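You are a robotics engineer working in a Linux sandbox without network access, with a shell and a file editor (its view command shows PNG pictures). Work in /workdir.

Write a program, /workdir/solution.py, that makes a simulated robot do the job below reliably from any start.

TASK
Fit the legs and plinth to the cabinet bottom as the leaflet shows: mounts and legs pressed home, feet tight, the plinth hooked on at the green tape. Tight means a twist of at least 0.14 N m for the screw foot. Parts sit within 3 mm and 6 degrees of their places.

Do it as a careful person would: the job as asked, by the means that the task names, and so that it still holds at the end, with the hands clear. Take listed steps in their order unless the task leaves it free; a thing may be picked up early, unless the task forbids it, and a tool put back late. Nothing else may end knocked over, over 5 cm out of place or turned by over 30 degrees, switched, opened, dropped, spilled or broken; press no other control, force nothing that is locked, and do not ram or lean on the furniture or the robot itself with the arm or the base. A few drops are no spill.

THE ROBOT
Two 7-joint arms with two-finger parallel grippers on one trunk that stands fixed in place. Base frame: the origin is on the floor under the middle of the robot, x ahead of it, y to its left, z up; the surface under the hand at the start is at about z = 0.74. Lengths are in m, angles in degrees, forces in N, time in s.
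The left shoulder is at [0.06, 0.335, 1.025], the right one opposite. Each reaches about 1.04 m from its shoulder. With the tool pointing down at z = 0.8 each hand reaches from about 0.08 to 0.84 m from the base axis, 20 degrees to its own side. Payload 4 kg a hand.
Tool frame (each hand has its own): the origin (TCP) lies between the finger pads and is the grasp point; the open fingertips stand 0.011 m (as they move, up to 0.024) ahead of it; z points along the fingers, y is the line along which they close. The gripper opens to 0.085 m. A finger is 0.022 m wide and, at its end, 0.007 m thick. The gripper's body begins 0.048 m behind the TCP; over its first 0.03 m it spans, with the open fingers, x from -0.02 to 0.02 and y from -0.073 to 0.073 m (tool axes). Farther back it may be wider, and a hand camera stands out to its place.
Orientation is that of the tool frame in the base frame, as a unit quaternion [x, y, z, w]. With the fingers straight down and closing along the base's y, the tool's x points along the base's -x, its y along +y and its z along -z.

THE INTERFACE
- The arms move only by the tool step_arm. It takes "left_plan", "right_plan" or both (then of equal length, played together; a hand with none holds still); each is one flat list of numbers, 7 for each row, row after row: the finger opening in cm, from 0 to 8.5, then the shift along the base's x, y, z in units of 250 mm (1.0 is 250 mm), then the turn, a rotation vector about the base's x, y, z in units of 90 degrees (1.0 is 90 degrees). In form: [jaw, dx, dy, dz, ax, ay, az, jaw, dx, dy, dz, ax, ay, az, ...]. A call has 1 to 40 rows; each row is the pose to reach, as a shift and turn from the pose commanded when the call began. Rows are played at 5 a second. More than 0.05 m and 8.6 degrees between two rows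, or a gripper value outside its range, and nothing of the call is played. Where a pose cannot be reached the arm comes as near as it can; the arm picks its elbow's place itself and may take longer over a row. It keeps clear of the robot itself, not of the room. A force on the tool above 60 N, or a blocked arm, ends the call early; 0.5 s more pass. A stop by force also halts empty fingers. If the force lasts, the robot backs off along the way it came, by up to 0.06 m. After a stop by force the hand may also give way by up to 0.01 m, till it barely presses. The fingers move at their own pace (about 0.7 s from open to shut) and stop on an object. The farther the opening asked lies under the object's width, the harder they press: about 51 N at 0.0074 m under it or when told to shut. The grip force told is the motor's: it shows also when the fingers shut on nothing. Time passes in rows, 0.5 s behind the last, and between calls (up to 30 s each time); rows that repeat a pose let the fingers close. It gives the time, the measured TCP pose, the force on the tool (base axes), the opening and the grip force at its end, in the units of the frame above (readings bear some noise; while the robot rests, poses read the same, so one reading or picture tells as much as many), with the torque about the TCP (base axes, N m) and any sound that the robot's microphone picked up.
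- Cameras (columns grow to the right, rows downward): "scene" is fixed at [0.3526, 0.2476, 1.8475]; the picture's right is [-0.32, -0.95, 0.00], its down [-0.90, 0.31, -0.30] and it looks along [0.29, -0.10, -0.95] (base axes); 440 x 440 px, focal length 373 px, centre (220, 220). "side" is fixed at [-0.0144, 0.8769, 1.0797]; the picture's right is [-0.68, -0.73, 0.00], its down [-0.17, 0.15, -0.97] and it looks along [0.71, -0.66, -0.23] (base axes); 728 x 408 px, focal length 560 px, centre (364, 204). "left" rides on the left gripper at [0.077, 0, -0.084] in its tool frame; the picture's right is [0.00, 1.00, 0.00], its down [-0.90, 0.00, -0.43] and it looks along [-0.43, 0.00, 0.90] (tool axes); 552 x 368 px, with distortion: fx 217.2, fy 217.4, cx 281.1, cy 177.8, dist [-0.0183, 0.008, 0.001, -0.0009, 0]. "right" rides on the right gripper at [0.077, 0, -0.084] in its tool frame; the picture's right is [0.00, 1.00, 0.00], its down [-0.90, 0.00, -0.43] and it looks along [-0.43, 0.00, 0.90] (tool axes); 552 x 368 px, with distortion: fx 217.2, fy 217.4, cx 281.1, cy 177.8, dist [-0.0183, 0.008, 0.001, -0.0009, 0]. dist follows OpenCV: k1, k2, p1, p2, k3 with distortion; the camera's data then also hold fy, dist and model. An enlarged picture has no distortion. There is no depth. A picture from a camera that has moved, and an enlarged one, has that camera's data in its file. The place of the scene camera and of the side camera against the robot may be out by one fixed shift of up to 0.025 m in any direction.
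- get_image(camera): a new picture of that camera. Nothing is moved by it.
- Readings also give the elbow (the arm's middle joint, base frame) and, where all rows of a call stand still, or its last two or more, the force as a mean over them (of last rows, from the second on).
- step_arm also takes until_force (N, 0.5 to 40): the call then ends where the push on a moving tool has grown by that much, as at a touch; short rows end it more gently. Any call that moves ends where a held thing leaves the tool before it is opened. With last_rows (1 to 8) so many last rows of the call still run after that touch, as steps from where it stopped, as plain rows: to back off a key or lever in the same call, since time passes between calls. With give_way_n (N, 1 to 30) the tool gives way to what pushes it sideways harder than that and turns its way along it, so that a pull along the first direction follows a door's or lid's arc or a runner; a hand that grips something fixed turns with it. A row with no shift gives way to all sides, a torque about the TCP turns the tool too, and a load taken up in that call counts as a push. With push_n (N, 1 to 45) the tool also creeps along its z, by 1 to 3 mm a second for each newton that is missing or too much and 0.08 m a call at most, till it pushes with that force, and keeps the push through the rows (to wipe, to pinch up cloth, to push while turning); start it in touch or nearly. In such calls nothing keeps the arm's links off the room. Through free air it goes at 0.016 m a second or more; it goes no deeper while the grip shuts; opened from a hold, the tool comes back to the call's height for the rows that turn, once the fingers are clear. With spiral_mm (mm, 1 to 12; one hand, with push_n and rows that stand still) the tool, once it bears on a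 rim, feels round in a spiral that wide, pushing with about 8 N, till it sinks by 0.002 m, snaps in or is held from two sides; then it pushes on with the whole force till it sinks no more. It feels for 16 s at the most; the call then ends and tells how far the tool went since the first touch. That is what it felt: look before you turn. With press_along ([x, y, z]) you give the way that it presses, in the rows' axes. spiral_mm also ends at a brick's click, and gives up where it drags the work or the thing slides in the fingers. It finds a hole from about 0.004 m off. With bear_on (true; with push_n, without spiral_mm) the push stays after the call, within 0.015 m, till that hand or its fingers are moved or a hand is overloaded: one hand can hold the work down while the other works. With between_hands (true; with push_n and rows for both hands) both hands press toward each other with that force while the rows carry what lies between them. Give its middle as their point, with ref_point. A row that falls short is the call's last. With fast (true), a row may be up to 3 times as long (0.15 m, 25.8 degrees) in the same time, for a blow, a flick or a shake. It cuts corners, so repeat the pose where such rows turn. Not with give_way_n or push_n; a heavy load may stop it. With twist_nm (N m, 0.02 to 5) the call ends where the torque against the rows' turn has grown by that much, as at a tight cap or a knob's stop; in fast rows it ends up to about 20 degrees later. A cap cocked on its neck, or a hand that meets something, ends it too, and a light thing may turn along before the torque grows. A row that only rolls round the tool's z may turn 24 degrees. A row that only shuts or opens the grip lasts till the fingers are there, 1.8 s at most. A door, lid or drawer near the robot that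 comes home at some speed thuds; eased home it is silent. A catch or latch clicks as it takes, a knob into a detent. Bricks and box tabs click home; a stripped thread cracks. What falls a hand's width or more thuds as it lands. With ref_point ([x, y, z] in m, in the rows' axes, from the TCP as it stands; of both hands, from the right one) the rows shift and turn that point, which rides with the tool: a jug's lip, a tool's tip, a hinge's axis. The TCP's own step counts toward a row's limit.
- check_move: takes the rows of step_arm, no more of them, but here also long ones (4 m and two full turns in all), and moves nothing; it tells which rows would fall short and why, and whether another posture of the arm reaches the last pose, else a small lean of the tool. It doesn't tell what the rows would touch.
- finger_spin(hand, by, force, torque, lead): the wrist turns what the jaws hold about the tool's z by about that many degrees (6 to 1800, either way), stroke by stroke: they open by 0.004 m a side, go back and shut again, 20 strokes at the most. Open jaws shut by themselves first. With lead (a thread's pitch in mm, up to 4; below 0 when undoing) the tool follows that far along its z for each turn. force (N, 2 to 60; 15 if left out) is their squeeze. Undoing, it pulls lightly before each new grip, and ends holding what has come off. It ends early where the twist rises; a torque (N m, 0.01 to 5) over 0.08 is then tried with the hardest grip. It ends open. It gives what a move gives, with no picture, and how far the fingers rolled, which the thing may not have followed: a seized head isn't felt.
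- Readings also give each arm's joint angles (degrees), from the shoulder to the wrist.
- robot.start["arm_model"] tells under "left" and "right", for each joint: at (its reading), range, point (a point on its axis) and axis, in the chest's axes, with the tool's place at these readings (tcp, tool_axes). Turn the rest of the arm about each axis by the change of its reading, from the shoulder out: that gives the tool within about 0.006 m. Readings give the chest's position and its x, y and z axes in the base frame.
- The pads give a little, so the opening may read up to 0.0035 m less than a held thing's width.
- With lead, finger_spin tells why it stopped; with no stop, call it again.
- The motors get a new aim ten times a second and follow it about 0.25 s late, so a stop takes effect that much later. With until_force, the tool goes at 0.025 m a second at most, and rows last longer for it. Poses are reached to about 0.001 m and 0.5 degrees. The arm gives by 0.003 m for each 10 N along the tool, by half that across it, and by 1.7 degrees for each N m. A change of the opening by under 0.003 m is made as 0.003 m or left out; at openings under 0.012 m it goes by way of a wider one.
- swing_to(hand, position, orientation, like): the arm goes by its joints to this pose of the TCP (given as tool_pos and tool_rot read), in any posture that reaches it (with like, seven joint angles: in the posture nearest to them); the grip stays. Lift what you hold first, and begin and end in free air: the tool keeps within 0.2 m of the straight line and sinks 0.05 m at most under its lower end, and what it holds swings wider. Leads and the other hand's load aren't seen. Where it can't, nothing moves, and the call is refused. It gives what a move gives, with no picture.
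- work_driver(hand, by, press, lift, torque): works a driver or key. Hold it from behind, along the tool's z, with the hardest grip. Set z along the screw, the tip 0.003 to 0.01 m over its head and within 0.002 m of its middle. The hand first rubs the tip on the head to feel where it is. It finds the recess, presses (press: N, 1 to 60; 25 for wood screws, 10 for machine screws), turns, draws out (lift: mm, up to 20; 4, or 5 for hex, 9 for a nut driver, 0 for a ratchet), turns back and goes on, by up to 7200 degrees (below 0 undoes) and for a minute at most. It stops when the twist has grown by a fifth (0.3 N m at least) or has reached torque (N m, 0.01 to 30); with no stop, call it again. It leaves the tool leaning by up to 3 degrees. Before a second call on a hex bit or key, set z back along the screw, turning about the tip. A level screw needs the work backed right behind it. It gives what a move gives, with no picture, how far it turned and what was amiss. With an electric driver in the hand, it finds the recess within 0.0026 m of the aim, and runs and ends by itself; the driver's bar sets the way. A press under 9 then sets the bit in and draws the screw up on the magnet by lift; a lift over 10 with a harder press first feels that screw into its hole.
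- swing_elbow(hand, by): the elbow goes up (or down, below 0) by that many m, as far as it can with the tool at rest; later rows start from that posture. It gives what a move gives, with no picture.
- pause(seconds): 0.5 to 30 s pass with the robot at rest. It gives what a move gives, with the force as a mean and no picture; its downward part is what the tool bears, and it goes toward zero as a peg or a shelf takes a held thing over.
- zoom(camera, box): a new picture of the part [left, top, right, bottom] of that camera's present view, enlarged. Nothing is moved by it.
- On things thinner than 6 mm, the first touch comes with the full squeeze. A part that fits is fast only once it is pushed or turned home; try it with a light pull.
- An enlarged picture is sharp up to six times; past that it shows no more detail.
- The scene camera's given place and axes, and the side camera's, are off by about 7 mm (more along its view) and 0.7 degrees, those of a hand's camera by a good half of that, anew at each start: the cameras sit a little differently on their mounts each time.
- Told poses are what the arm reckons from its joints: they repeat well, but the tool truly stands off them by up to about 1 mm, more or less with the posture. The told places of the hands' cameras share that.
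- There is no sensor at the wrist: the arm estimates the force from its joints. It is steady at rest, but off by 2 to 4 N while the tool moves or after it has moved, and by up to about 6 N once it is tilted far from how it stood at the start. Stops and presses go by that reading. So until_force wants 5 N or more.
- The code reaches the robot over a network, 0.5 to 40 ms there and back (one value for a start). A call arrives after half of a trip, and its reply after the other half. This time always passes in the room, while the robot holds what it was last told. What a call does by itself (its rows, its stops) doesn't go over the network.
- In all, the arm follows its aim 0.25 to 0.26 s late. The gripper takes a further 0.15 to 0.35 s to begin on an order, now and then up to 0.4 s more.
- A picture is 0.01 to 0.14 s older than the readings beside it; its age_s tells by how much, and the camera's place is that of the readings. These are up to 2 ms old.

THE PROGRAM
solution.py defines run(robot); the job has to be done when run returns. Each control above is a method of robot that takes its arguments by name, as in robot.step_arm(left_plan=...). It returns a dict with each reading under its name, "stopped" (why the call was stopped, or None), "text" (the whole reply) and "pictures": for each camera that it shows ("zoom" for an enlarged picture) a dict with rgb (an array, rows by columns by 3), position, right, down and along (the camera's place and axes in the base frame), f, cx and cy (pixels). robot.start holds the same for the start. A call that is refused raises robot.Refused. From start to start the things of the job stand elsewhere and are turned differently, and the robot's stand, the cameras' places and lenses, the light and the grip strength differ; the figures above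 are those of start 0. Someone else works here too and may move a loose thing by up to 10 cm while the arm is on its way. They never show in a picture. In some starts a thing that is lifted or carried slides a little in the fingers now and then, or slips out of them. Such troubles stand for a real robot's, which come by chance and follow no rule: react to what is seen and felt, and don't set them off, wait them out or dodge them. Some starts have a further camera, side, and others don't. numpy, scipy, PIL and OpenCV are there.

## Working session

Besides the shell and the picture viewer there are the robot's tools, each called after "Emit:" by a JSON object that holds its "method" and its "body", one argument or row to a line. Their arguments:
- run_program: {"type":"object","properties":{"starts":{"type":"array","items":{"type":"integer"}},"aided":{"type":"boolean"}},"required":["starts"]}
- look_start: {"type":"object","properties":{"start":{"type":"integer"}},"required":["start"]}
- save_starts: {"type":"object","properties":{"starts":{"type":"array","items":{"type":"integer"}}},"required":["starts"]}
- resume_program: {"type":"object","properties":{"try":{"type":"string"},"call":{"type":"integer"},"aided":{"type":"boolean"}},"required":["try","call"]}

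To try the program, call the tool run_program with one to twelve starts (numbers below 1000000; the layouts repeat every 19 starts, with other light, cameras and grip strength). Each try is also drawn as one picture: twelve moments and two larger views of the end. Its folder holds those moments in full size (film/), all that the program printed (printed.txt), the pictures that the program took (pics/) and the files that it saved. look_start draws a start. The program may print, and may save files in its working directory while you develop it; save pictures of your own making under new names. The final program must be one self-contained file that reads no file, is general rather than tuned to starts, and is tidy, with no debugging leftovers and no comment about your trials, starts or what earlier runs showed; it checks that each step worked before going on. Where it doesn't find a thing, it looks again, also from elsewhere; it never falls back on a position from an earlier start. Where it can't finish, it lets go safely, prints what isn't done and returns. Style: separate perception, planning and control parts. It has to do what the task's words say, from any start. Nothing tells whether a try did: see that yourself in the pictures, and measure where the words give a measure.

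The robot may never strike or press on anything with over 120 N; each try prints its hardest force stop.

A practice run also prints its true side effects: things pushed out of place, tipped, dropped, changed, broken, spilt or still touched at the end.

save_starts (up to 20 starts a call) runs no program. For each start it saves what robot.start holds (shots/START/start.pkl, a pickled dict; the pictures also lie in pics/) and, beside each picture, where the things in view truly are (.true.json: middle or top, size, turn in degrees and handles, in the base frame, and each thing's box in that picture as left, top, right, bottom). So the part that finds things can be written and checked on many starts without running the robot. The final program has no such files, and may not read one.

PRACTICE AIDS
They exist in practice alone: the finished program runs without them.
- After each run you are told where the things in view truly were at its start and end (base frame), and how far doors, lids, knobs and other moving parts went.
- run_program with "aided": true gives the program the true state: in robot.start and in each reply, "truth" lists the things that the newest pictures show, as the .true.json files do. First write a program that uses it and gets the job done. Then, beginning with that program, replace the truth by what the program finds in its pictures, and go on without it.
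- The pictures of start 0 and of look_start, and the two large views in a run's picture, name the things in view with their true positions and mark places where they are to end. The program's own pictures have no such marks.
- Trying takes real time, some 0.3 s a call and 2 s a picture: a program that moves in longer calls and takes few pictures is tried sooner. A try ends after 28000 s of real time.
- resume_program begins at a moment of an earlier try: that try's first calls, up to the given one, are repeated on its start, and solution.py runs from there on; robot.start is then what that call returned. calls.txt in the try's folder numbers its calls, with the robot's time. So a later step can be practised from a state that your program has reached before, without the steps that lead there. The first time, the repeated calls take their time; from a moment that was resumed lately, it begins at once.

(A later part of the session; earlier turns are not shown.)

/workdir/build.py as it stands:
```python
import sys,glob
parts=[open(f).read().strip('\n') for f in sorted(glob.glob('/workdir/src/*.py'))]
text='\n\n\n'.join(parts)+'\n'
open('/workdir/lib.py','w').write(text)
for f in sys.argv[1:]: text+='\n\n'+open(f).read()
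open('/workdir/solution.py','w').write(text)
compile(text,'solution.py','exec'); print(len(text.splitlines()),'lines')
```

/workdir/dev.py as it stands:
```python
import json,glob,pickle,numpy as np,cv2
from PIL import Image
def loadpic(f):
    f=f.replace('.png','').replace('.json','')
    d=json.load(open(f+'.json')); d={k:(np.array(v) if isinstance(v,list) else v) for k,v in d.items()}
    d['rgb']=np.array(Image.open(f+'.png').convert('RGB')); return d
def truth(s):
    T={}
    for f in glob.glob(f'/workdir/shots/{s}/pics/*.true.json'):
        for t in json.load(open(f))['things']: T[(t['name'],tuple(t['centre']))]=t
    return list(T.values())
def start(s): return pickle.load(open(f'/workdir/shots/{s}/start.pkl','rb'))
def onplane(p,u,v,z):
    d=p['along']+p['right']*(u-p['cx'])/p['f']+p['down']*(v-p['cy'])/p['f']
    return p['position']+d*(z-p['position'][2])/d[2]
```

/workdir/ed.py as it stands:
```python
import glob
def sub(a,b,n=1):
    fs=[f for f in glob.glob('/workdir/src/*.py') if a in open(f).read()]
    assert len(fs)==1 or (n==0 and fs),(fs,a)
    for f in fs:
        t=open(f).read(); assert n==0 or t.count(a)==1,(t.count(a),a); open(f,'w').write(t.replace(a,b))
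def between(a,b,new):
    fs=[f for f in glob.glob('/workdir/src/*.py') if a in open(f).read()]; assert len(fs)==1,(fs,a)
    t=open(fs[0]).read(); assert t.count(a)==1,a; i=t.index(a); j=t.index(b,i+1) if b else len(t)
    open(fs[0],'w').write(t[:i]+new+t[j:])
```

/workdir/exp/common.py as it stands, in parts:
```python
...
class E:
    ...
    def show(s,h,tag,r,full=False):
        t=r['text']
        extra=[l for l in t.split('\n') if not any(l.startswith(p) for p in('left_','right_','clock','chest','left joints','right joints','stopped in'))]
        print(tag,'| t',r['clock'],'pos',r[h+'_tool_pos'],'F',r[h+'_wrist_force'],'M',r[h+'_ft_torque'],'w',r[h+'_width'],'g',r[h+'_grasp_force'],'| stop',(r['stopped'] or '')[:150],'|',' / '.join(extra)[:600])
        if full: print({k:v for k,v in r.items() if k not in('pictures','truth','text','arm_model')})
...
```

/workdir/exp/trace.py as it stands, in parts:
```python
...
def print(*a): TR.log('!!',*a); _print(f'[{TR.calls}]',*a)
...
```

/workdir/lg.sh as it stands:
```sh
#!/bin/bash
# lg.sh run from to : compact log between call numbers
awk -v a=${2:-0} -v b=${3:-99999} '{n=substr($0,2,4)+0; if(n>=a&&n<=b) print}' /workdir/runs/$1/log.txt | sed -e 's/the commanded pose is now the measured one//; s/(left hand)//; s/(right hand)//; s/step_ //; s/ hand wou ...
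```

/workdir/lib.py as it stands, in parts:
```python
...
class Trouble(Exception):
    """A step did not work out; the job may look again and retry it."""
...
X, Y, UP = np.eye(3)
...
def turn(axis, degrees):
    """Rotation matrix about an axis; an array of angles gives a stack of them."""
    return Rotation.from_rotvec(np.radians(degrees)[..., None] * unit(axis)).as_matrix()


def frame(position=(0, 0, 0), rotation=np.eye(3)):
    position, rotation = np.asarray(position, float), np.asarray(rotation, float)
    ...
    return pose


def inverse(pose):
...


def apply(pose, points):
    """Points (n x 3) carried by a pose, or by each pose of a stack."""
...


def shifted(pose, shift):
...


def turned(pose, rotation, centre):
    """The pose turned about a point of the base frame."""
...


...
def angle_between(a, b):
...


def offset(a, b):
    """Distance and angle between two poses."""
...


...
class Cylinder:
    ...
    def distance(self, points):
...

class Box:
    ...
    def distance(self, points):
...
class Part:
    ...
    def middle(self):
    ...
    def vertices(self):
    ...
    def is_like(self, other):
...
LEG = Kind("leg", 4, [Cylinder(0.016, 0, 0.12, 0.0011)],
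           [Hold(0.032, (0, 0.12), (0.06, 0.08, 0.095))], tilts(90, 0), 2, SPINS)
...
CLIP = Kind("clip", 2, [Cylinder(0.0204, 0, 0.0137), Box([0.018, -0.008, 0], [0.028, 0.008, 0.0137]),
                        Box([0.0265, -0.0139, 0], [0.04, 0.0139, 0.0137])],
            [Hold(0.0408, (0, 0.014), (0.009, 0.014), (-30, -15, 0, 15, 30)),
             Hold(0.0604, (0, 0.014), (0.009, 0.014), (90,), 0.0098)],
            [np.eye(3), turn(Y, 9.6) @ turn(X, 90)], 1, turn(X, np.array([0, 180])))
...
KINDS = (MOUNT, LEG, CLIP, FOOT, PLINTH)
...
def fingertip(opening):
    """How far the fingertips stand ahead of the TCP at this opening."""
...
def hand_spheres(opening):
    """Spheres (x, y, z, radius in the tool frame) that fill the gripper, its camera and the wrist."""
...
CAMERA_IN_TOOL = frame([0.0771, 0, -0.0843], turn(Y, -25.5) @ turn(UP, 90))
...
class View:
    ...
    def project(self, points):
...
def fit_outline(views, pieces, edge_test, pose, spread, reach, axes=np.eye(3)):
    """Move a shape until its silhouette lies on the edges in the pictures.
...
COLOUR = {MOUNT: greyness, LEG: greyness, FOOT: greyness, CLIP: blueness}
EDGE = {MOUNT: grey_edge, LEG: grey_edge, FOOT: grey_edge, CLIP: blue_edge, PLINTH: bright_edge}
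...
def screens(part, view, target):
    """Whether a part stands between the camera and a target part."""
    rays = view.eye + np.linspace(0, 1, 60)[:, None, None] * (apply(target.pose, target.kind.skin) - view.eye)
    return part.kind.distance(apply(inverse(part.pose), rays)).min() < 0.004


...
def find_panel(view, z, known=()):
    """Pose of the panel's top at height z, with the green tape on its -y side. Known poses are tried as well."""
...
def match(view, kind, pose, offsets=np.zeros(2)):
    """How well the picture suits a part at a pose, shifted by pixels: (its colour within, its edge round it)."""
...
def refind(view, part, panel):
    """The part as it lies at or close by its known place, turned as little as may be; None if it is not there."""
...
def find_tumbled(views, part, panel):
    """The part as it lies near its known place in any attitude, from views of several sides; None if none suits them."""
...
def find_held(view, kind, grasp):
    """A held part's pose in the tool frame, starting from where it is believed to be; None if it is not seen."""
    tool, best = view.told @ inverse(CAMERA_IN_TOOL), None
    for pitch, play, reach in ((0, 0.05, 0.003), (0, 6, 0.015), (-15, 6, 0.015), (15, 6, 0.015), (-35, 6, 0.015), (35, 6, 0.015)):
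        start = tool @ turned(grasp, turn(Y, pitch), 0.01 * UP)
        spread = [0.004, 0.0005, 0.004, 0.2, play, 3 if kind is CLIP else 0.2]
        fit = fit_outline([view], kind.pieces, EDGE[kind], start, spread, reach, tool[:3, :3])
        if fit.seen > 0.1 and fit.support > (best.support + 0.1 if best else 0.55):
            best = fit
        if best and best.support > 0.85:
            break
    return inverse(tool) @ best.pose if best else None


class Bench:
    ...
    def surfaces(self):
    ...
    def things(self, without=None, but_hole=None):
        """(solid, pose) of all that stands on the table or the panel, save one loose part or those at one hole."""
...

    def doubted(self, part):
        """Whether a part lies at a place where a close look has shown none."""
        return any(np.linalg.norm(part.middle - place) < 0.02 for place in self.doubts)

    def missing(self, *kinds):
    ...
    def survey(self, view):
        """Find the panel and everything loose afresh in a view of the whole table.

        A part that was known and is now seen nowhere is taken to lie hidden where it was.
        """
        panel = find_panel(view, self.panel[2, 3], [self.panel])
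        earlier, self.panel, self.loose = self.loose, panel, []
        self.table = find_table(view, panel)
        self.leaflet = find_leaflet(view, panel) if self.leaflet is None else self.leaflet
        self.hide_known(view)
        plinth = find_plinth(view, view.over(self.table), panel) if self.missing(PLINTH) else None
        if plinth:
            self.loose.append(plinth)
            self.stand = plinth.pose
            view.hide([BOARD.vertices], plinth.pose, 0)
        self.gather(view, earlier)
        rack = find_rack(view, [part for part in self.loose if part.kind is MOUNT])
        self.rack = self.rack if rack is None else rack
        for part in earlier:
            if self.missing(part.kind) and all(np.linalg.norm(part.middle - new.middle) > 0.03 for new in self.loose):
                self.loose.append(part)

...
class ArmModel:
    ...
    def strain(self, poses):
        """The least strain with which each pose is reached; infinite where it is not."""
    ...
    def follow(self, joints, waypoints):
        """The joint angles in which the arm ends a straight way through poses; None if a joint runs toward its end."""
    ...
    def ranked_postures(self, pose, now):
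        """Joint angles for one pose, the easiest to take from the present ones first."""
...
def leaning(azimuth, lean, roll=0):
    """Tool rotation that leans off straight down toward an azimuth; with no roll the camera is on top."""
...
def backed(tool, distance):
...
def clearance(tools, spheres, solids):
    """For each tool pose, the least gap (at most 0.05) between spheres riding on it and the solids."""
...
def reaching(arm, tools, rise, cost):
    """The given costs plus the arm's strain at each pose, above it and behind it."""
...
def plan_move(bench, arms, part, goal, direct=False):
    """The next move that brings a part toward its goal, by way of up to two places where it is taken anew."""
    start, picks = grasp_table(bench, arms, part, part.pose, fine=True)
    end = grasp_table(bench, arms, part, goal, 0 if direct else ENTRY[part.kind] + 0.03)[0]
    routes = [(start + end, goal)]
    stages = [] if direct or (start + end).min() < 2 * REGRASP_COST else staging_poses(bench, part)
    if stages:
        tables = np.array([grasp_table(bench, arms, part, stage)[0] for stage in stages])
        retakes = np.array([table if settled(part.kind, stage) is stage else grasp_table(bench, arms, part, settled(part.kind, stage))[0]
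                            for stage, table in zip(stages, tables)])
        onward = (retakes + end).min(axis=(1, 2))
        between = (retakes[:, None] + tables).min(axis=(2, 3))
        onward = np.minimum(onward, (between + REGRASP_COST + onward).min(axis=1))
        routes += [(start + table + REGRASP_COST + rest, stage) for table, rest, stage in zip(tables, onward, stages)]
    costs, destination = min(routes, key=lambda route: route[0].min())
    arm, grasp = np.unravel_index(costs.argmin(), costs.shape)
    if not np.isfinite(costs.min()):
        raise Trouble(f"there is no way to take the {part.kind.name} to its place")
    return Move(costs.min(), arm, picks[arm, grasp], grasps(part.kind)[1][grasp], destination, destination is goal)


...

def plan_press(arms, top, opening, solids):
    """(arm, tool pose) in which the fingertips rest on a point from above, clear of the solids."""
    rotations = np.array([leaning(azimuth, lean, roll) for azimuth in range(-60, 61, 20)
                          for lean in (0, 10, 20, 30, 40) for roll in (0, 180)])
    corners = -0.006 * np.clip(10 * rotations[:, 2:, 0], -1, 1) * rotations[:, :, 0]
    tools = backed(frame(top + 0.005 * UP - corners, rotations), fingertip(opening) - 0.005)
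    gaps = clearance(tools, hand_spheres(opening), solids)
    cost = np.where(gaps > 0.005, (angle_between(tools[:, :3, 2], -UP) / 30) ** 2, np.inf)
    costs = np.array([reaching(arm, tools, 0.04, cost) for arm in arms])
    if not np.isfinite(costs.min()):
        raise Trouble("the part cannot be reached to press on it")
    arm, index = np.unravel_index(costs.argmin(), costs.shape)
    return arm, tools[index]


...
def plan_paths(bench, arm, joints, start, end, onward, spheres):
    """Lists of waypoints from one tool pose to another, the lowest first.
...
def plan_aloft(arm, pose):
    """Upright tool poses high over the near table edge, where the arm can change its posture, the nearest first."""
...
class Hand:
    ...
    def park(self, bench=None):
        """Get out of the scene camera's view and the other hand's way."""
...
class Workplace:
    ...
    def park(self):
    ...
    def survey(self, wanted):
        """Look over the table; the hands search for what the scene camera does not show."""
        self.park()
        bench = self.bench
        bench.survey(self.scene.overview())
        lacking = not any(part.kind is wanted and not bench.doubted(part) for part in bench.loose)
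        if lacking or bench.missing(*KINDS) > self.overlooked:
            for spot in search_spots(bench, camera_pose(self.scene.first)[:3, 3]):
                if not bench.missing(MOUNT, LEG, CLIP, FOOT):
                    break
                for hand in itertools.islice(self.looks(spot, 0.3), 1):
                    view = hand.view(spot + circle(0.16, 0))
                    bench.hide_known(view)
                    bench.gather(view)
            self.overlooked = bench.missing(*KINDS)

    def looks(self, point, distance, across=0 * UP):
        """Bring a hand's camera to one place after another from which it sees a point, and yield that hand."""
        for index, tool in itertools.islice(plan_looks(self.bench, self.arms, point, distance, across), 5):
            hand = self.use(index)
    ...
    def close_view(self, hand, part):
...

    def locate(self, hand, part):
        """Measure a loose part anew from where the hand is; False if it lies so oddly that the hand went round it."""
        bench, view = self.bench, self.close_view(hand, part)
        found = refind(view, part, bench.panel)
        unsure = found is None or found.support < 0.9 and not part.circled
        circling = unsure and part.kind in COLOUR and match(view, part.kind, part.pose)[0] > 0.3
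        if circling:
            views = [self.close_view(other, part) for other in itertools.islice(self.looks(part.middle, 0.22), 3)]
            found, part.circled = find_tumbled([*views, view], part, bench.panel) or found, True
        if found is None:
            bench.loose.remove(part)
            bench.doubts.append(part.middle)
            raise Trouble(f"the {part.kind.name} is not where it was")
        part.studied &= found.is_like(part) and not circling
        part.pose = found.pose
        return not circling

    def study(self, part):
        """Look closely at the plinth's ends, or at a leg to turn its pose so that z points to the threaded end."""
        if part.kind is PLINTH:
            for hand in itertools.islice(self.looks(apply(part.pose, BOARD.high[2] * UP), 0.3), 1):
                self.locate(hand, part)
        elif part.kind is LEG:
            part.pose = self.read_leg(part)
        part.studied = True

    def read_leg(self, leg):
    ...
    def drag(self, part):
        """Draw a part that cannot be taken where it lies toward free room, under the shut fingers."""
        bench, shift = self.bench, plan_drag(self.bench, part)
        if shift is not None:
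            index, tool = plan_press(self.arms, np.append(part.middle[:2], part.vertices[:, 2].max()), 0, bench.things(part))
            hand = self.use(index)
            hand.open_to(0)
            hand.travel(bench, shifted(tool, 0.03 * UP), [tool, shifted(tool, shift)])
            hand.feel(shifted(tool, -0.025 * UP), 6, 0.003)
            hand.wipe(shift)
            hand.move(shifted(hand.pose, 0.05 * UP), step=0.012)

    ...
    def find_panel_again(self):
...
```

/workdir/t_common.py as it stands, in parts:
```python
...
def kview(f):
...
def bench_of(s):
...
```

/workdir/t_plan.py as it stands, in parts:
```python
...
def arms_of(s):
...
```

```bash
cd /workdir; python3 montage.py view/a.jpg 3 1 runs/025_start61/v0466_held.jpg runs/025_start61/v0475_held.jpg runs/025_start62/v0239_tumbled0.jpg $(ls runs/025_start62/v02[5-8]*_seam.jpg | head -3) $(ls runs/025_start62/v0255_tumbled0.jpg runs/025_start62/v0316_tumbled0.jpg runs/025_start62/v0316_tumbled1.jpg); W=150 ./lg.sh 025_start62 226 335 | sed 's/panel err.*yaw [^ ]*//' | head -48
```

```text
[ 226 314.2] DROP leg [700.5 421.5 850.7]
[ 227 315.9] !! Trouble: the leg slipped out of the fingers.
[ 229 319.5] === leg 3 attempt 1
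[ 237 327.9] survey  loose p c c f f f f l l l missing [0, 0, 0, 0, 0] leaflet True rack True
[ 242 337.1] refind leg sup 0.61 moved [-7.9 0.3 0. ] err [ 1.8 5.6 -23.2] tilt 90.0/81 yaw 79.1/157.0
[ 255 349.8] TUMBLED leg 4 sup 1.11 moved [-9. -6.1 23.4] err [ 0.7 -0.8 0.3] tilt 80.9/81 yaw 79.2/157.0 cpu 2.1
[ 259 355.9] refind leg sup 1.06 moved [-0.2 -0.1 0.2] err [ 0.6 -0.9 0.5] tilt 80.9/81 yaw 79.3/157.0
[ 260 355.9] seam 0.0 err [ 0.6 -0.9 0.5] tilt 80.9/81 yaw 79.3/157.0
[ 261 355.9] seam 1.4 err [ 0.6 -0.9 0.5] tilt 99.1/81 yaw -100.7/157.0
[ 265 360.3] refind leg sup 1.14 moved [ 0.1 0. -0.3] err [ 0.7 -0.9 0.2] tilt 80.9/81 yaw 79.4/157.0
[ 266 360.3] seam 0.0 err [ 0.7 -0.9 0.2] tilt 80.9/81 yaw 79.4/157.0
[ 267 360.3] seam 1.1 err [ 0.7 -0.9 0.2] tilt 99.1/81 yaw -100.6/157.0
[ 272 366.1] refind leg sup 1.09 moved [-0.1 0.1 -0.2] err [ 0.7 -0.8 0.1] tilt 80.9/81 yaw 79.2/157.0
[ 273 366.1] seam 0.0 err [ 0.7 -0.8 0.1] tilt 80.9/81 yaw 79.2/157.0
[ 274 366.1] seam 1.3 err [ 0.7 -0.8 0.1] tilt 99.1/81 yaw -100.8/157.0
[ 280 375.5] refind leg sup 1.14 moved [ 0. -0.1 -0.6] err [ 0.7 -0.9 -0.5] tilt 80.9/81 yaw 79.2/157.0
[ 281 375.5] seam 0.0 err [ 0.7 -0.9 -0.5] tilt 80.9/81 yaw 79.2/157.0
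[ 282 375.5] seam 1.3 err [ 0.7 -0.9 -0.5] tilt 99.1/81 yaw -100.8/157.0
[ 282 375.5] !! Trouble: the leg's threaded end is not made out.
[ 284 378.9] === leg 3 attempt 2
[ 292 388.9] survey  loose p c c f f f f l l l missing [0, 0, 0, 0, 0] leaflet True rack True
[ 297 397.8] refind leg sup 0.97 moved [-0.5 -0.6 -0.4] err [ 0.4 -0.8 -0.6] tilt 90.0/90 yaw -2.1/88.0
[ 298 397.8] seam 1.3 err [ 0.4 -0.8 -0.6] tilt 90.0/90 yaw -2.1/88.0
[ 299 397.8] seam 3.4 err [ 0.4 -0.8 -0.6] tilt 90.0/90 yaw 177.9/88.0
[ 303 402.6] refind leg sup 0.87 moved [ 0.1 -0.3 0.3] err [ 0.6 -1.1 -0.3] tilt 90.0/90 yaw -2.1/88.0
[ 316 415.9] TUMBLED leg 4 sup 0.99 moved [ 0.1 -0.1 0.1] err [ 0.6 -0.9 -0.6] tilt 89.7/90 yaw -2.3/88.0 cpu 1.9
[ 320 422.0] refind leg sup 1.08 moved [ 0.2 -0.4 0.4] err [ 0.8 -1.3 -0.2] tilt 89.7/90 yaw -2.3/88.0
[ 321 422.0] seam 1.0 err [ 0.8 -1.3 -0.2] tilt 89.7/90 yaw -2.3/88.0
[ 322 422.0] seam 2.8 err [ 0.8 -1.3 -0.2] tilt 90.3/90 yaw 177.7/88.0
[ 326 426.2] refind leg sup 1.01 moved [ 0.1 0.8 -0.5] err [ 0.8 -0.5 -0.7] tilt 89.7/90 yaw -2.3/88.0
[ 327 426.2] seam 1.7 err [ 0.8 -0.5 -0.7] tilt 89.7/90 yaw -2.3/88.0
[ 328 426.2] seam 0.0 err [ 0.8 -0.5 -0.7] tilt 90.3/90 yaw 177.7/88.0
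[ 333 433.1] refind leg sup 0.72 moved [-0.4 -0. 0.1] err [ 0.4 -0.5 -0.5] tilt 89.7/90 yaw -2.3/88.0
[ 334 433.1] seam 1.5 err [ 0.4 -0.5 -0.5] tilt 89.7/90 yaw -2.3/88.0
[ 335 433.1] seam 3.9 err [ 0.4 -0.5 -0.5] tilt 90.3/90 yaw 177.7/88.0
[ 335 433.1] !! Trouble: the leg's threaded end is not made out.Traceback (most recent call last):
  File "/workdir/montage.py", line 16, in <module>
    montage(sys.argv[4:],sys.argv[1],int(sys.argv[2]),float(sys.argv[3]))
    ~~~~~~~^^^^^^^^^^^^^^^^^^^^^^^^^^^^^^^^^^^^^^^^^^^^^^^^^^^^^^^^^^^^^^
  File "/workdir/montage.py", line 4, in montage
    ims=[Image.open(f).convert('RGB') if isinstance(f,str) else Image.fromarray(f) for f in files]
         ~~~~~~~~~~^^^
    fp = builtins.open(filename, "rb")
FileNotFoundError: [Errno 2] No such file or directory: 'runs/025_start62/v0239_tumbled0.jpg'
```

View /workdir/view/a.jpg

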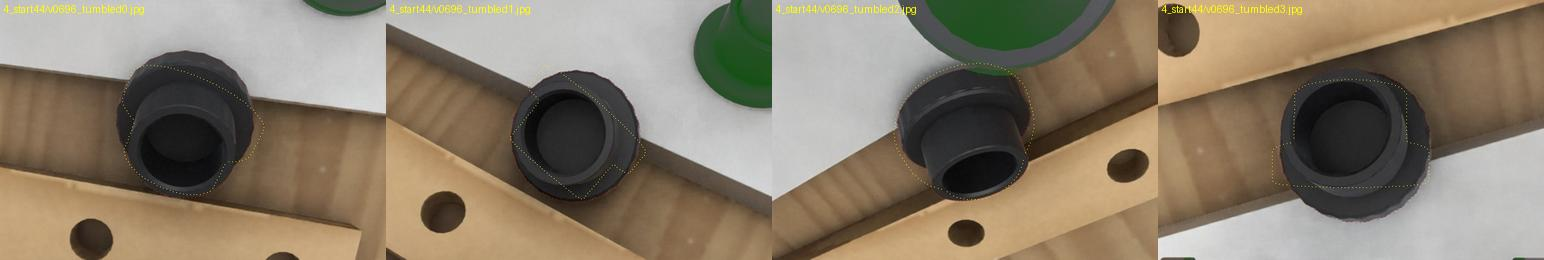

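```bash
cd /workdir; R=runs/025_start62; python3 montage.py view/a.jpg 3 0.9 runs/025_start61/v0466_held.jpg runs/025_start61/v0475_held.jpg $R/v0255_tumbled0.jpg $R/v0260_seam.jpg $R/v0261_seam.jpg $R/v0316_tumbled0.jpg $R/v0298_seam.jpg $R/v0299_seam.jpg $R/v0335_seam.jpg
```

```text
(no output)
```

View /workdir/view/a.jpg

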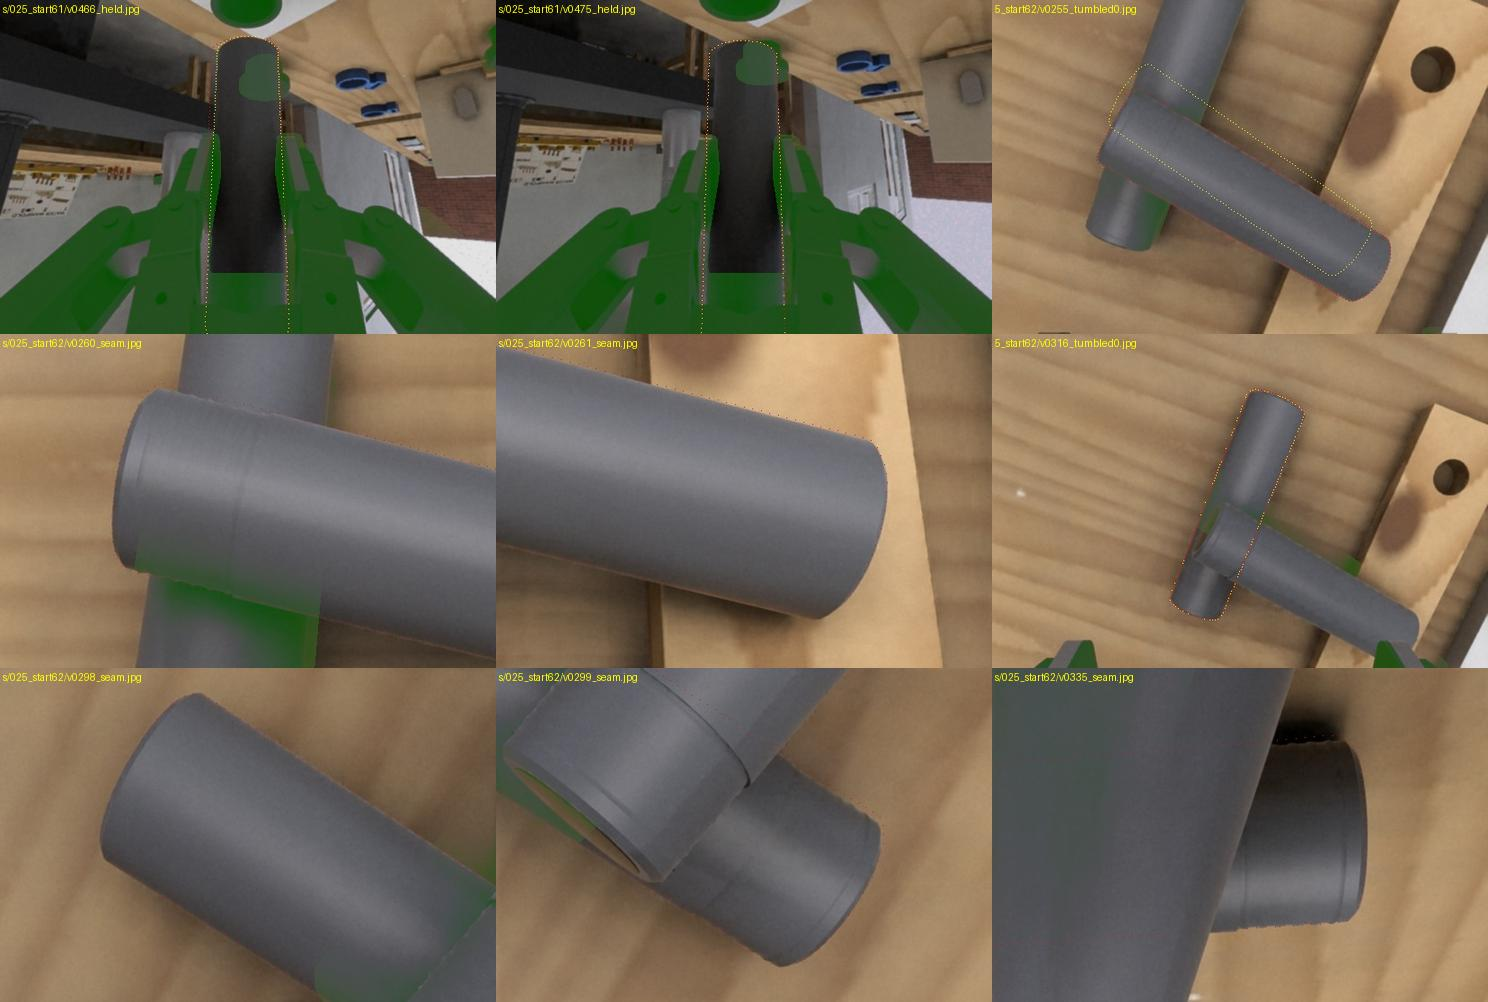

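```bash
cd /workdir; W=150 ./lg.sh 025_start65 325 490 | sed 's/panel err.*yaw [^ ]*//' | head -32; W=150 ./lg.sh 025_start58 544 665 | sed 's/panel err.*yaw [^ ]*//' | head -48; R=runs/025_start65; python3 montage.py view/a.jpg 3 0.9 $(ls $R/v03[4-9]*_refind.jpg | head -3) $R/v0418_tumbled0.jpg  $R/v0489_tumbled0.jpg $(ls $R/v050*_refind.jpg | head -1) $(ls runs/025_start58/v06[3-5]*_refind.jpg | head -2) $(ls runs/025_start58/v055*_survey.jpg | head -1)
```

```text
[ 325 471.5] !! Trouble: the mount slipped out of the fingers.
[ 327 475.3] === mount 3 attempt 1
[ 335 481.8] survey  loose p c c m f f f f l l l l m m missing [0, 0, 0, 0, 0] leaflet True rack True
[ 335 481.8] plan mount [660.7 327.1 778.3] L cost 0.5 lean 13 w 0.041 final True cpu 0.2
[ 340 493.2] refind mount sup 1.14 moved [-17.7 34.3 -0. ] err [ 1.1 -0.6 -0.7] tilt 28.0/28 yaw 119.0/33.0
[ 348 503.4] plan mount [643.1 361.4 778.3] L cost 0.5 lean 13 w 0.041 final True cpu 0.2
[ 353 509.8] refind mount None
[ 353 509.8] !! Trouble: the mount is not where it was.
[ 355 513.5] === mount 3 attempt 2
[ 363 522.2] survey  loose p c c f f f m f l l l l m m missing [0, 0, 0, 0, 0] leaflet True rack True
[ 363 522.2] plan mount [763.6 286.5 778. ] L cost 0.5 lean 15 w 0.041 final True cpu 0.3
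[ 368 535.4] refind mount sup 1.20 moved [-3.9 0.1 11.5] err [ 0.7 -0.3 11.5] tilt 0.0/180 yaw -19.3/108.0
[ 371 541.8] !! Trouble: the fingers did not find the part.
[ 373 545.6] === mount 3 attempt 3
[ 381 551.9] survey  loose p c c f f f m f l l l l m m missing [0, 0, 0, 0, 0] leaflet True rack True
[ 381 551.9] plan mount [763.4 286.7 778.1] L cost 0.5 lean 15 w 0.041 final True cpu 0.3
[ 386 565.0] refind mount sup 1.20 moved [-3.8 0.1 11.8] err [ 0.6 -0.3 11.9] tilt 0.0/180 yaw 17.6/108.0
[ 389 569.7] !! Trouble: the fingers did not find the part.
[ 391 573.3] === mount 3 attempt 4
[ 399 579.6] survey  loose p c c f f f m f l l l l m m missing [0, 0, 0, 0, 0] leaflet True rack True
[ 399 579.6] plan mount [730.8 175.2 784.3] L cost 2.8 lean 50 w 0.041 final True cpu 0.1
[ 404 591.4] refind mount sup 0.85 moved [-1.3 2.5 1.1] err [-0.5 1.6 1.4] tilt 110.0/109 yaw 128.0/180.0
[ 418 609.0] TUMBLED mount 4 sup 0.82 moved [0. 0.7 0.1] err [ 0.8 -0.1 0.4] tilt 111.2/109 yaw 129.5/180.0 cpu 1.9
[ 427 625.5] plan mount [730.8 175.9 784.4] L cost 2.9 lean 52 w 0.041 final True cpu 0.1
[ 432 633.4] refind mount sup 0.88 moved [-0.9 1.7 1.2] err [-0.1 1.6 1.6] tilt 111.2/109 yaw 128.2/180.0
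[ 440 646.1] held mount shift [0.4 0. 1.6] turn [-0. 0. -0.] err [1. 0.4 1.1] tilt 0.1/1 yaw -6.0/152.0 | before err [-0.6 0.4 1.6] tilt 0.1/1 yaw -31
[ 441 646.1] sight 3 False [0. 0. 0.] 
[ 453 658.4] held mount shift [-0. -0. 0.] turn [-0. 0. -0.] err [0.3 0.8 0.3] tilt 0.1/1 yaw 29.4/152.0 | before err [0.2 0.8 0.3] tilt 0.1/1 yaw -6.
[ 454 658.4] sight 3 False [0. 0. 0.] 
[ 456 661.8] l {'until_force': 7} [717.1 393.7 796. ] F [-0.3, -2.8, 0.9] M [0.24, 0.16, 0.18] w 0.0408 | in row 5 : the force on the tool changed by 
[ 457 679.5] l {'push_n': 10, 'spiral_mm': 3} [714.2 394.6 787.2] F [6.4, -5.8, 7.4] M [0.39, -0.21, 0.25] w 0.0408 | | the left tool went since the f
[ 458 682.4] l {'push_n': 45} [714.9 394.9 783.5] F [-12.3, -4.8, 44.0] M [0.2, -0.38, 0.0] w 0.0408 | | heard: snap 
[ 544 771.2] l {} [864.2 25.5 920.4] F [-0.3, -2.1, -0.6] M [0.11, 0.13, 0.39] w 0.0732 | | heard: thud 
[ 544 771.2] DROP clip [871.6 32.8 919.8]
[ 545 773.0] !! Trouble: the clip slipped out of the fingers.
[ 547 776.6] === clip 1 attempt 2
[ 555 790.8] survey  loose p c c f f f f missing [0, 0, 0, 0, 0] leaflet True rack True
[ 556 794.4] !! Trouble: the left hand finds no way.
[ 556 794.4] === clip 1 attempt 3
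[ 561 794.4] survey  loose p c c f f f f missing [0, 0, 0, 0, 0] leaflet True rack True
[ 562 798.0] !! Trouble: the left hand finds no way.
[ 562 798.0] === clip 1 attempt 4
[ 567 798.0] survey  loose p c c f f f f missing [0, 0, 0, 0, 0] leaflet True rack True
[ 567 798.0] plan clip [847.4 73.1 747.7] R cost 6.3 lean 45 w 0.0604 final False cpu 1.1
[ 573 811.7] refind clip sup 1.20 moved [-0.1 -0.6 0.8] err [ 0.2 -0.4 1.4] tilt 0.0/0 yaw -52.9/-53.0
[ 581 824.5] held clip shift [ 0.3 0.1 -0.5] turn [-0. -0. -0.2] err [-0.9 -0.2 1.6] tilt 0.2/0 yaw -89.6/-90.0 | before err [-0.4 -0.3 1.5] tilt 0.1/
[ 583 828.2] r {'until_force': 6} [592.7 302.5 780.4] F [1.3, 0.3, 2.5] M [0.04, 0.03, 0.05] w 0.0599 | in row 9 : the force on the tool changed by as
[ 585 831.0] plan clip [597.1 312.4 765.7] L cost 2.4 lean 45 w 0.0408 final True cpu 0.1
[ 594 853.7] refind clip sup 1.20 moved [ 2.1 0.2 -1.2] err [ 0.2 -0.2 -0.5] tilt 0.0/0 yaw -90.0/-90.0
[ 594 853.7] plan clip [599.2 312.6 764.5] L cost 3.0 lean 30 w 0.0408 final True cpu 0.1
[ 598 857.8] refind clip sup 1.20 moved [-0.1 -0. 0.6] err [ 0.1 -0.3 0.1] tilt 0.0/0 yaw -90.1/-90.0
[ 606 868.5] held clip shift [-0.3 0.3 0.3] turn [0. 0. 0.1] err [ 0.7 0.5 -0.1] tilt 0.3/0 yaw -93.4/-93.0 | before err [0.5 0.7 0.3] tilt 0.4/0 yaw 
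[ 607 868.5] sight 1 True [-0.9 -1.4 -0. ] 
[ 615 885.3] sight 1 True [ 0.5 -0.2 -0. ] 
[ 616 885.3] seated clip off [0. 0. 0.1] turn -0.2 err [ 0.9 -0.6 0.8] tilt 0.0/0 yaw -93.5/-93.0
[ 616 885.3] === clip 0 attempt 0
[ 624 892.7] survey  loose p c f f f f missing [0, 0, 0, 0, 0] leaflet True rack True
[ 625 896.8] !! Trouble: the left hand finds no way.
[ 625 896.8] === clip 0 attempt 1
[ 630 896.8] survey  loose p c f f f f missing [0, 0, 0, 0, 0] leaflet True rack True
[ 631 899.7] !! Trouble: the left hand finds no way.
[ 631 899.7] === clip 0 attempt 2
[ 636 899.7] survey  loose p c f f f f missing [0, 0, 0, 0, 0] leaflet True rack True
[ 641 914.1] l {'until_force': 6} [721.3 46.1 765.4] F [-0.5, 1.1, -0.3] M [0.11, -0.04, 0.01] w 0.0 | in row 18 : the force on the tool changed by as
[ 642 917.0] l {'push_n': 10} [754. 15.8 765.4] F [-5.1, 3.7, 9.9] M [0.05, 0.16, 0.1] w 0.0 | | 
[ 644 920.2] !! Trouble: there is no way to take the clip to its place.
[ 646 924.1] === clip 0 attempt 3
[ 654 931.3] survey  loose p c f f f f missing [0, 0, 0, 0, 0] leaflet True rack True
[ 654 931.3] plan clip [753.2 17.4 747.7] L cost 4.9 lean 15 w 0.0604 final False cpu 0.9
[ 659 942.6] refind clip sup 1.09 moved [-0.1 -0.6 -1.3] err [-0.2 -0.6 -0.6] tilt 0.0/180 yaw 129.4/129.0
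```

View /workdir/view/a.jpg

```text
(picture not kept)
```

```bash
cd /workdir; cat t_plan.py | head -30; cat > t_x.py <<'E'
from t_plan import *
d=pickle.load(open('runs/025_start58/k0556_travel.pkl','rb')); b=bench_of(d['state']); arm=arms_of(58%19)[0]
print(d['pose'][:3,3],d['end'][:3,3],angle_between(d['end'][:3,2],-UP),d['joints'])
S=b.things()+b.surfaces()
print(clearance(np.array([d['end'],*d['onward']]),d['spheres'],S))
print(arm.strain(np.array([d['end'],*d['onward']])))
for p in arm.ranked_postures(d['end'],d['joints']): print(p, arm.follow(p,[d['end'],*d['onward'],d['end']]) is not None, len(list(plan_paths(b,arm,p,d['end'],plan_aloft(arm,d['end'])[0],(),d['spheres']))))
print([round(float(clearance(shifted(d['end'],h*UP)[None],d['spheres'],S)[0]),4) for h in np.arange(0,.2,.02)])
print([round(float(clearance(backed(d['end'],h)[None],d['spheres'],S)[0]),4) for h in np.arange(0,.2,.02)])
v,d=kview('runs/025_start61/k0466_held.pkl'); tool=v.told@inverse(CAMERA_IN_TOOL); g=d['believed']
for pitch, play, reach in ((0, 0.05, 0.003), (0, 6, 0.015), (-15, 6, 0.015), (15, 6, 0.015), (-35, 6, 0.015), (35, 6, 0.015)):
    f=fit_outline([v],LEG.pieces,grey_edge,tool@turned(g,turn(Y,pitch),0.01*UP),[0.004, 0.0005, 0.004, 0.2, play, 0.2],reach,tool[:3,:3]); print(pitch,round(f.support,2),round(f.seen,2),offset(f.pose,tool@g))
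E
python3 t_x.py; grep -h 'left the tool' runs/01[58]_*/log.txt runs/023*/log.txt | grep -v ' w 0.0[0-9]* | |' | sed 's/.*{[^}]*} \[\([^]]*\)\].*/\1/; s/\.[0-9]*//g' | tr -s ' ' | tr '\n' ';'
```

```text
from t_common import *
import time,sys
KIND={'leg mount':MOUNT,'cabinet leg':LEG,'screw foot':FOOT,'plinth clip':CLIP,'plinth board':PLINTH}
def true_part(t):
    k=KIND[t['name']]; c=np.array(t['centre'])
    if k is PLINTH:
        R=turn(UP,t['yaw']+90); return Part(k,frame(c+R@[0,-0.005,-0.0625],R),1,True)
    R=turn(UP,t['yaw'])@turn(Y,t['tilt'])
    if k is CLIP: c=c-0.01*R[:,0]
    return Part(k,frame(c-R@k.middle,R),1,True)
def true_bench(T):
    pt=[t for t in T if 'panel' in t['name']][0]
    b=Bench(frame([*pt['centre'][:2],.758],turn(UP,pt['yaw']+90)))
    b.loose=[true_part(t) for t in T if t['name'] in KIND]
    return b
def arms_of(s):
    st=start(s); chest=frame(st['chest position'],np.array(st['chest axes']).T)
    return [ArmModel(st['arm_model'][h],chest) for h in('left','right')]
if __name__=='__main__':
  for k in KINDS: t=time.time(); print(k.name,len(grasps(k)[0]),'%.1f'%(time.time()-t))
  for s in map(int,sys.argv[1:]):
    b=true_bench(truth(s)); arms=arms_of(s); out=[]; t0=time.time()
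    b.signs=[Block(apply(b.panel,[[0.18,-.2,0],[0.18,.2,0],[.4,.2,0],[.4,-.2,0]])[:,:2],.74,1.05)]
    for kind,holes in ((MOUNT,(1,3,0,2)),(LEG,(1,3,0,2)),(CLIP,(1,0)),(FOOT,(1,3,0,2)),(PLINTH,(0,))):
        for hole in holes:
            c=[p for p in b.loose if p.kind is kind]
            if not c: out.append('none'); b.record(kind,hole); continue
            p=c[0]; txt=kind.name[0]+str(hole)+':'
            try:
                for _ in range(4):
[0.25 0.68 1.08] [0.72 0.04 0.81] 9.999999999999975 [-61.4  12.    0.2  86.5   0.1  81.6  11.5]
[0.02 0.   0.01]
[0.22 0.16  inf]
[ 27.16  68.24  -0.01  33.98   9.59  74.08 -69.48] False 46
[ 22.09  69.75 -21.24  33.39  30.15  76.3  -75.91] False 46
[ 32.57  68.54  21.3   34.6  -11.11  74.19 -62.52] False 46
[ 17.21  73.73 -47.1   32.82  55.06  81.68 -82.07] False 46
[ 38.55  71.51  47.43  35.27 -36.47  77.69 -54.53] False 46
[  17.22   73.71  -47.1    32.96 -124.93  -81.63   97.8 ] False 34
[  22.13   69.73  -21.24   33.49 -149.85  -76.24  104.  ] False 23
[ 38.6   71.55  47.43  35.21 143.52 -77.71 125.39] False 23
[0.0156, 0.0333, 0.05, 0.05, 0.05, 0.05, 0.05, 0.05, 0.05, 0.05]
[0.0156, 0.0319, 0.05, 0.05, 0.05, 0.05, 0.05, 0.05, 0.05, 0.05]
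0 0.49 0.29 (np.float64(0.0011350790585648639), np.float64(0.034938381517799925))
0 0.56 0.28 (np.float64(0.016817636793483685), np.float64(7.478757650024723))
-15 0.65 0.26 (np.float64(0.014250815159618091), np.float64(2.612131304213829))
15 0.49 0.31 (np.float64(0.01882911427458426), np.float64(12.849546278772191))
-35 0.49 0.28 (np.float64(0.005331668057626233), np.float64(11.17037275494182))
35 0.35 0.39 (np.float64(0.023125114606859114), np.float64(21.224921313663877))
726 490 824;537 585 859;701 268 889;588 136 827;559 480 917 ; 841 -213 814;826 457 886;618 512 849;623 151 825;574 469 886 ;580 478 803;622 101 852;576 213 941 ;655 173 902;660 371 974; 669 -167 809; 674 -160 803; 677 -155 810; 708 -138 928; 764 -180 847;572 319 805;568 313 825; 615 -209 807 ;
```

```bash
cd /workdir; cat > e.py <<'E'
from ed import *
sub('''    rays = view.eye + np.linspace(0, 1, 60)[:, None, None] * (apply(target.pose, target.kind.skin) - view.eye)
    return part.kind.distance(apply(inverse(part.pose), rays)).min() < 0.004''',
'''    rays = view.eye + np.linspace(0, 1, 60)[:, None, None] * (apply(target.pose, target.kind.skin) - view.eye)
    rays = rays[:, target.kind.distance(apply(inverse(target.pose), rays)).min(axis=0) > -0.004]
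    return part.kind.distance(apply(inverse(part.pose), rays)).min() < 0.004''')
between('''def plan_press(arms''','''    if not np.isfinite(costs.min()):
        raise Trouble("the part cannot be reached to press''','''def plan_press(arms, top, opening, solids, shift=0 * UP):
    """(arm, tool pose) in which the fingertips rest on a point from above, clear of the solids there and after a shift."""
    rotations = np.array([leaning(azimuth, lean, roll) for azimuth in range(-60, 61, 20)
                          for lean in (0, 10, 20, 30, 40, 50) for roll in (0, 180)])
    corners = -0.006 * np.clip(10 * rotations[:, 2:, 0], -1, 1) * rotations[:, :, 0]
    tools = backed(frame(top + 0.005 * UP - corners, rotations), fingertip(opening) - 0.005)
    gaps = np.minimum(*(clearance(poses, hand_spheres(opening), solids) for poses in (tools, shifted(tools, shift))))
    cost = np.where(gaps > 0.004, (angle_between(tools[:, :3, 2], -UP) / 30) ** 2, np.inf)
    costs = np.array([reaching(arm, tools, 0.04, cost) + arm.strain(shifted(tools, shift)) for arm in arms])
''')
sub('''            index, tool = plan_press(self.arms, np.append(part.middle[:2], part.vertices[:, 2].max()), 0, bench.things(part))
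''','''            top = np.append(part.middle[:2], part.vertices[:, 2].max())
            index, tool = plan_press(self.arms, top, 0, bench.things(part), shift)
''')
between('''    tool, best = view.told @ inverse(CAMERA_IN_TOOL), None''','''    return inverse(tool) @ best.pose if best else None''','''    tool, best, needed = view.told @ inverse(CAMERA_IN_TOOL), None, 0.55
    for pitch, play, reach in ((0, 0.05, 0.003), (0, 6, 0.015), (-15, 6, 0.015), (15, 6, 0.015), (-35, 6, 0.015), (35, 6, 0.015)):
        start = tool @ turned(grasp, turn(Y, pitch), 0.01 * UP)
        spread = [0.004, 0.0005, 0.004, 0.2, play, 3 if kind is CLIP else 0.2]
        fit = fit_outline([view], kind.pieces, EDGE[kind], start, spread, reach, tool[:3, :3])
        if fit.seen > 0.1 and fit.support > needed:
            best = fit
        needed = max(needed, fit.support + 0.1, 0.68)
        if best and best.support > 0.85:
            break
''')
between('''    def locate(self, hand, part):''','''    def study(self, part):''','''    def look_round(self, part):
        """Measure a part that may lie in any attitude from several sides; False if it is not made out."""
        views = [self.close_view(hand, part) for hand in itertools.islice(self.looks(part.middle, 0.22), 3)]
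        found = find_tumbled(views, part, self.bench.panel) if len(views) > 1 else None
        if found:
            part.pose, part.circled, part.studied = found.pose, True, False
        return found is not None

    def locate(self, hand, part):
        """Measure a loose part anew from where the hand is; False if it lies so oddly that the hand went round it."""
        view = self.close_view(hand, part)
        found = refind(view, part, self.bench.panel)
        filled = match(view, part.kind, part.pose)[0] if part.kind in COLOUR else 0
        if not found and part.circled and filled > 0.85:
            return True
        odd = (not found or found.support < 0.9 and not part.circled) and filled > 0.3
        if odd and self.look_round(part):
            return False
        if not found:
            self.bench.forget(part)
            raise Trouble(f"the {part.kind.name} is not where it was")
        part.studied &= found.is_like(part)
        part.pose, part.circled = found.pose, part.circled or odd
        return not odd

''')
sub('''        self.locate(hand, part)
        if not part.studied:
            self.find_panel_again()
            return False
''','''        if not self.locate(hand, part):
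            return False
        if not part.studied:
            self.find_panel_again()
            return False
''')
sub('''    def doubted(self, part):''','''    def forget(self, part):
        self.loose.remove(part)
        self.doubts.append(part.middle)

    def doubted(self, part):''')
sub('''        A part that was known and is now seen nowhere is taken to lie hidden where it was.
        """
        panel = find_panel(view, self.panel[2, 3], [self.panel])
        earlier, self.panel, self.loose = self.loose, panel, []
''','''        A part that was measured from all round is kept as long as the view agrees. One that was
        known and is now seen nowhere is taken to lie hidden where it was.
        """
        panel = find_panel(view, self.panel[2, 3], [self.panel])
        earlier, self.panel = self.loose, panel
        self.loose = [part for part in earlier if part.circled and np.min(match(view, part.kind, part.pose)) > 0.6]
''')
sub('''        """Look over the table; the hands search for what the scene camera does not show."""
        self.park()
        bench = self.bench
''','''        """Look over the table; the hands search for what the scene camera does not show, and go round what has strayed."""
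        self.park()
        bench = self.bench
        earlier = [part for part in bench.loose if not part.circled]
''')
sub('''            self.overlooked = bench.missing(*KINDS)
''','''            self.overlooked = bench.missing(*KINDS)
        for part in [part for part in bench.loose if part.kind in COLOUR and not part.circled and not bench.doubted(part)]:
            if earlier and not any(map(part.is_like, earlier)):
                self.look_round(part)
''')
E
python3 e.py; python3 build.py; cat t_held.py; OMP_NUM_THREADS=1 python3 t_held.py 018 023 025 2>&1 | tail -20;  awk '$3=="swing_to"{for(i=1;i<=NF;i++) if($i ~ /^0\.0[0-9]+$/ && $(i-1) ~ /\]$/ && $(i+1) ~ /^\[/){ if($i<0.058&&$i>0.03) print FILENAME,$1,$i; break}}' runs/023*/joints.txt | head -20
```

```text
2204 lines
from t_refind import *
import lib_old
def both(name,kn,v,*a):
    return globals()[name](v,K[kn],*a), getattr(lib_old,name)(v,{k.name:k for k in lib_old.KINDS}[kn],*a)
E=[]
for f in sorted(sum([glob.glob(f'runs/{r}*/k*_held.pkl') for r in sys.argv[1:]],[])):
    v,d=kview(f); k=K[d['kind']]; tool=v.told@inverse(CAMERA_IN_TOOL)
    rs=both('find_held',k.name,v,d['believed'])
    e=[err(k,tool@r,d['truth']) if r is not None else (np.nan,np.nan) for r in (*rs,d['believed'])]; E.append(np.ravel(e))
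    if not (e[0][0]<2.5 and e[0][1]<2): print(f[5:],k.name,np.round(e,1).ravel())
print(len(E),np.nanpercentile(E,[50,90,99],axis=0),np.isnan(E).sum(0))
023_start50/k0072_held.pkl mount [0.5 6.8 0.5 6.8 1.  6.8]
023_start51/k0313_held.pkl leg [nan nan 2.4 5.7 1.5 0.3]
023_start52/k0101_held.pkl mount [2.5 0.2 2.5 0.2 1.9 0.3]
025_start58/k0667_held.pkl clip [  0.7 179.6   0.7 179.6   1.1 179.7]
025_start58/k0684_held.pkl clip [  0.7 179.6   0.7 179.6   0.4 179.6]
025_start60/k0463_held.pkl leg [2.6 0.1 2.6 0.1 1.6 0.1]
025_start60/k0598_held.pkl clip [206.7 161.5 206.7 161.5 206.4 161.6]
025_start60/k0631_held.pkl clip [  1.2 179.9   1.2 179.9   0.4 179.8]
025_start61/k0260_held.pkl mount [nan nan nan nan 2.1 1.7]
025_start61/k0466_held.pkl leg [nan nan 8.7 1.8 0.9 0.7]
025_start61/k0475_held.pkl leg [9.  6.6 8.9 6.6 7.  6.6]
025_start61/k0484_held.pkl leg [9.5 6.9 9.5 6.9 9.3 6.9]
025_start61/k0493_held.pkl leg [8.9 4.8 8.9 4.8 9.8 4.7]
025_start62/k1172_held.pkl clip [  1.4 179.9   1.4 179.9   1.2 179.9]
025_start63/k0492_held.pkl foot [nan nan 0.7 0.9 0.6 0.9]
025_start66/k0072_held.pkl mount [1.5 2.6 1.5 2.6 3.  2.6]
025_start66/k0484_held.pkl clip [3.7 0.9 3.7 0.9 1.9 0.9]
520 [[ 0.78  0.25  0.78  0.26  0.88  0.24]
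 [ 1.9   0.77  1.95  0.82  1.7   0.72]
 [ 3.93  6.86  7.75 10.82  3.69 11.52]] [10 10 14 14  0  0]
runs/023_start41/joints.txt 83 0.0572
runs/023_start41/joints.txt 110 0.0572
runs/023_start41/joints.txt 140 0.0572
runs/023_start41/joints.txt 169 0.0576
runs/023_start41/joints.txt 221 0.048
runs/023_start41/joints.txt 273 0.048
runs/023_start41/joints.txt 309 0.048
runs/023_start41/joints.txt 342 0.048
runs/023_start41/joints.txt 367 0.048
runs/023_start41/joints.txt 395 0.0576
runs/023_start43/joints.txt 82 0.0568
runs/023_start43/joints.txt 111 0.0571
runs/023_start43/joints.txt 141 0.0571
runs/023_start43/joints.txt 169 0.0576
runs/023_start43/joints.txt 204 0.0479
runs/023_start43/joints.txt 256 0.0485
runs/023_start43/joints.txt 291 0.0479
runs/023_start43/joints.txt 323 0.0485
runs/023_start43/joints.txt 340 0.0304
runs/023_start43/joints.txt 380 0.0485
```

```bash
cd /workdir; grep -h 'refind clip' runs/025*/log.txt runs/023*/log.txt -H | grep -E '/180 ' | cut -c1-60 | head -8; python3 - <<'E'
from t_common import *
fs=['runs/025_start58/k0573_refind.pkl','runs/025_start58/k0598_refind.pkl','runs/025_start58/k0659_refind.pkl']+sorted(glob.glob('runs/025_start58/k06[78]*_refind.pkl'))[:1]
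ims=[]
for f in fs:
    v,d=kview(f); c=v.project(apply(d['believed'],[0.01,0,0.007])); M=np.array([[1.8,0,200-1.8*c[0]],[0,1.8,200-1.8*c[1]]])
    ims.append(cv2.warpAffine(np.clip(v.colours*1.5,0,255).astype(np.uint8),M,(400,400),flags=cv2.INTER_CUBIC))
cv2.imwrite('view/a.jpg',np.hstack(ims)[...,::-1])
E
W=170 ./lg.sh 025_start60 570 602 | sed 's/panel err.*yaw [^ ]*//'
```

```text
runs/025_start58/log.txt:[ 659  942.6]  refind clip sup 1.09
runs/025_start58/log.txt:[ 676  967.8]  refind clip sup 1.20
[ 570 842.1] DROP clip [816.3 -92.3 870.8]
[ 571 843.8] !! Trouble: the clip slipped out of the fingers.
[ 573 847.5] === clip 1 attempt 3
[ 581 854.7] survey  loose p c c f f f f missing [0, 0, 0, 0, 0] leaflet True rack True
[ 581 854.7] plan clip [891.9 -67.1 746.1] R cost 3.8 lean 45 w 0.0408 final True cpu 1.2
[ 587 867.4] refind clip sup 1.02 moved [ 2. -0.2 0.4] err [ 0.3 59. -0.5] tilt 0.0/0 yaw -117.6/-155.0
[ 587 867.4] plan clip [893.9 -67.3 746.5] R cost 6.1 lean 45 w 0.0408 final True cpu 1.2
[ 591 872.0] refind clip sup 0.98 moved [-0.1 0.6 -0.2] err [ 0.3 59.6 -0.7] tilt 0.0/0 yaw -117.3/-155.0
[ 598 882.4] held clip shift [ 1.4 0.1 -3.5] turn [ 0. 0. -0.2] err [206.5 -8. 125.9] tilt 0.5/162 yaw -85.4/3.0 | before err [206.3 -6.5 122.4] tilt 0.4/162 yaw -85.6/3.
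[ 599 882.4] sight 1 True [ 0.3 0.1 -0. ] 
[ 601 892.4] r {'until_force': 7} [746.9 1. 808.5] F [-0.9, 1.5, 1.8] M [-0.32, -0.14, 0.06] w 0.0403 | in row 35 : the force on the tool changed by as much as was asked;
```

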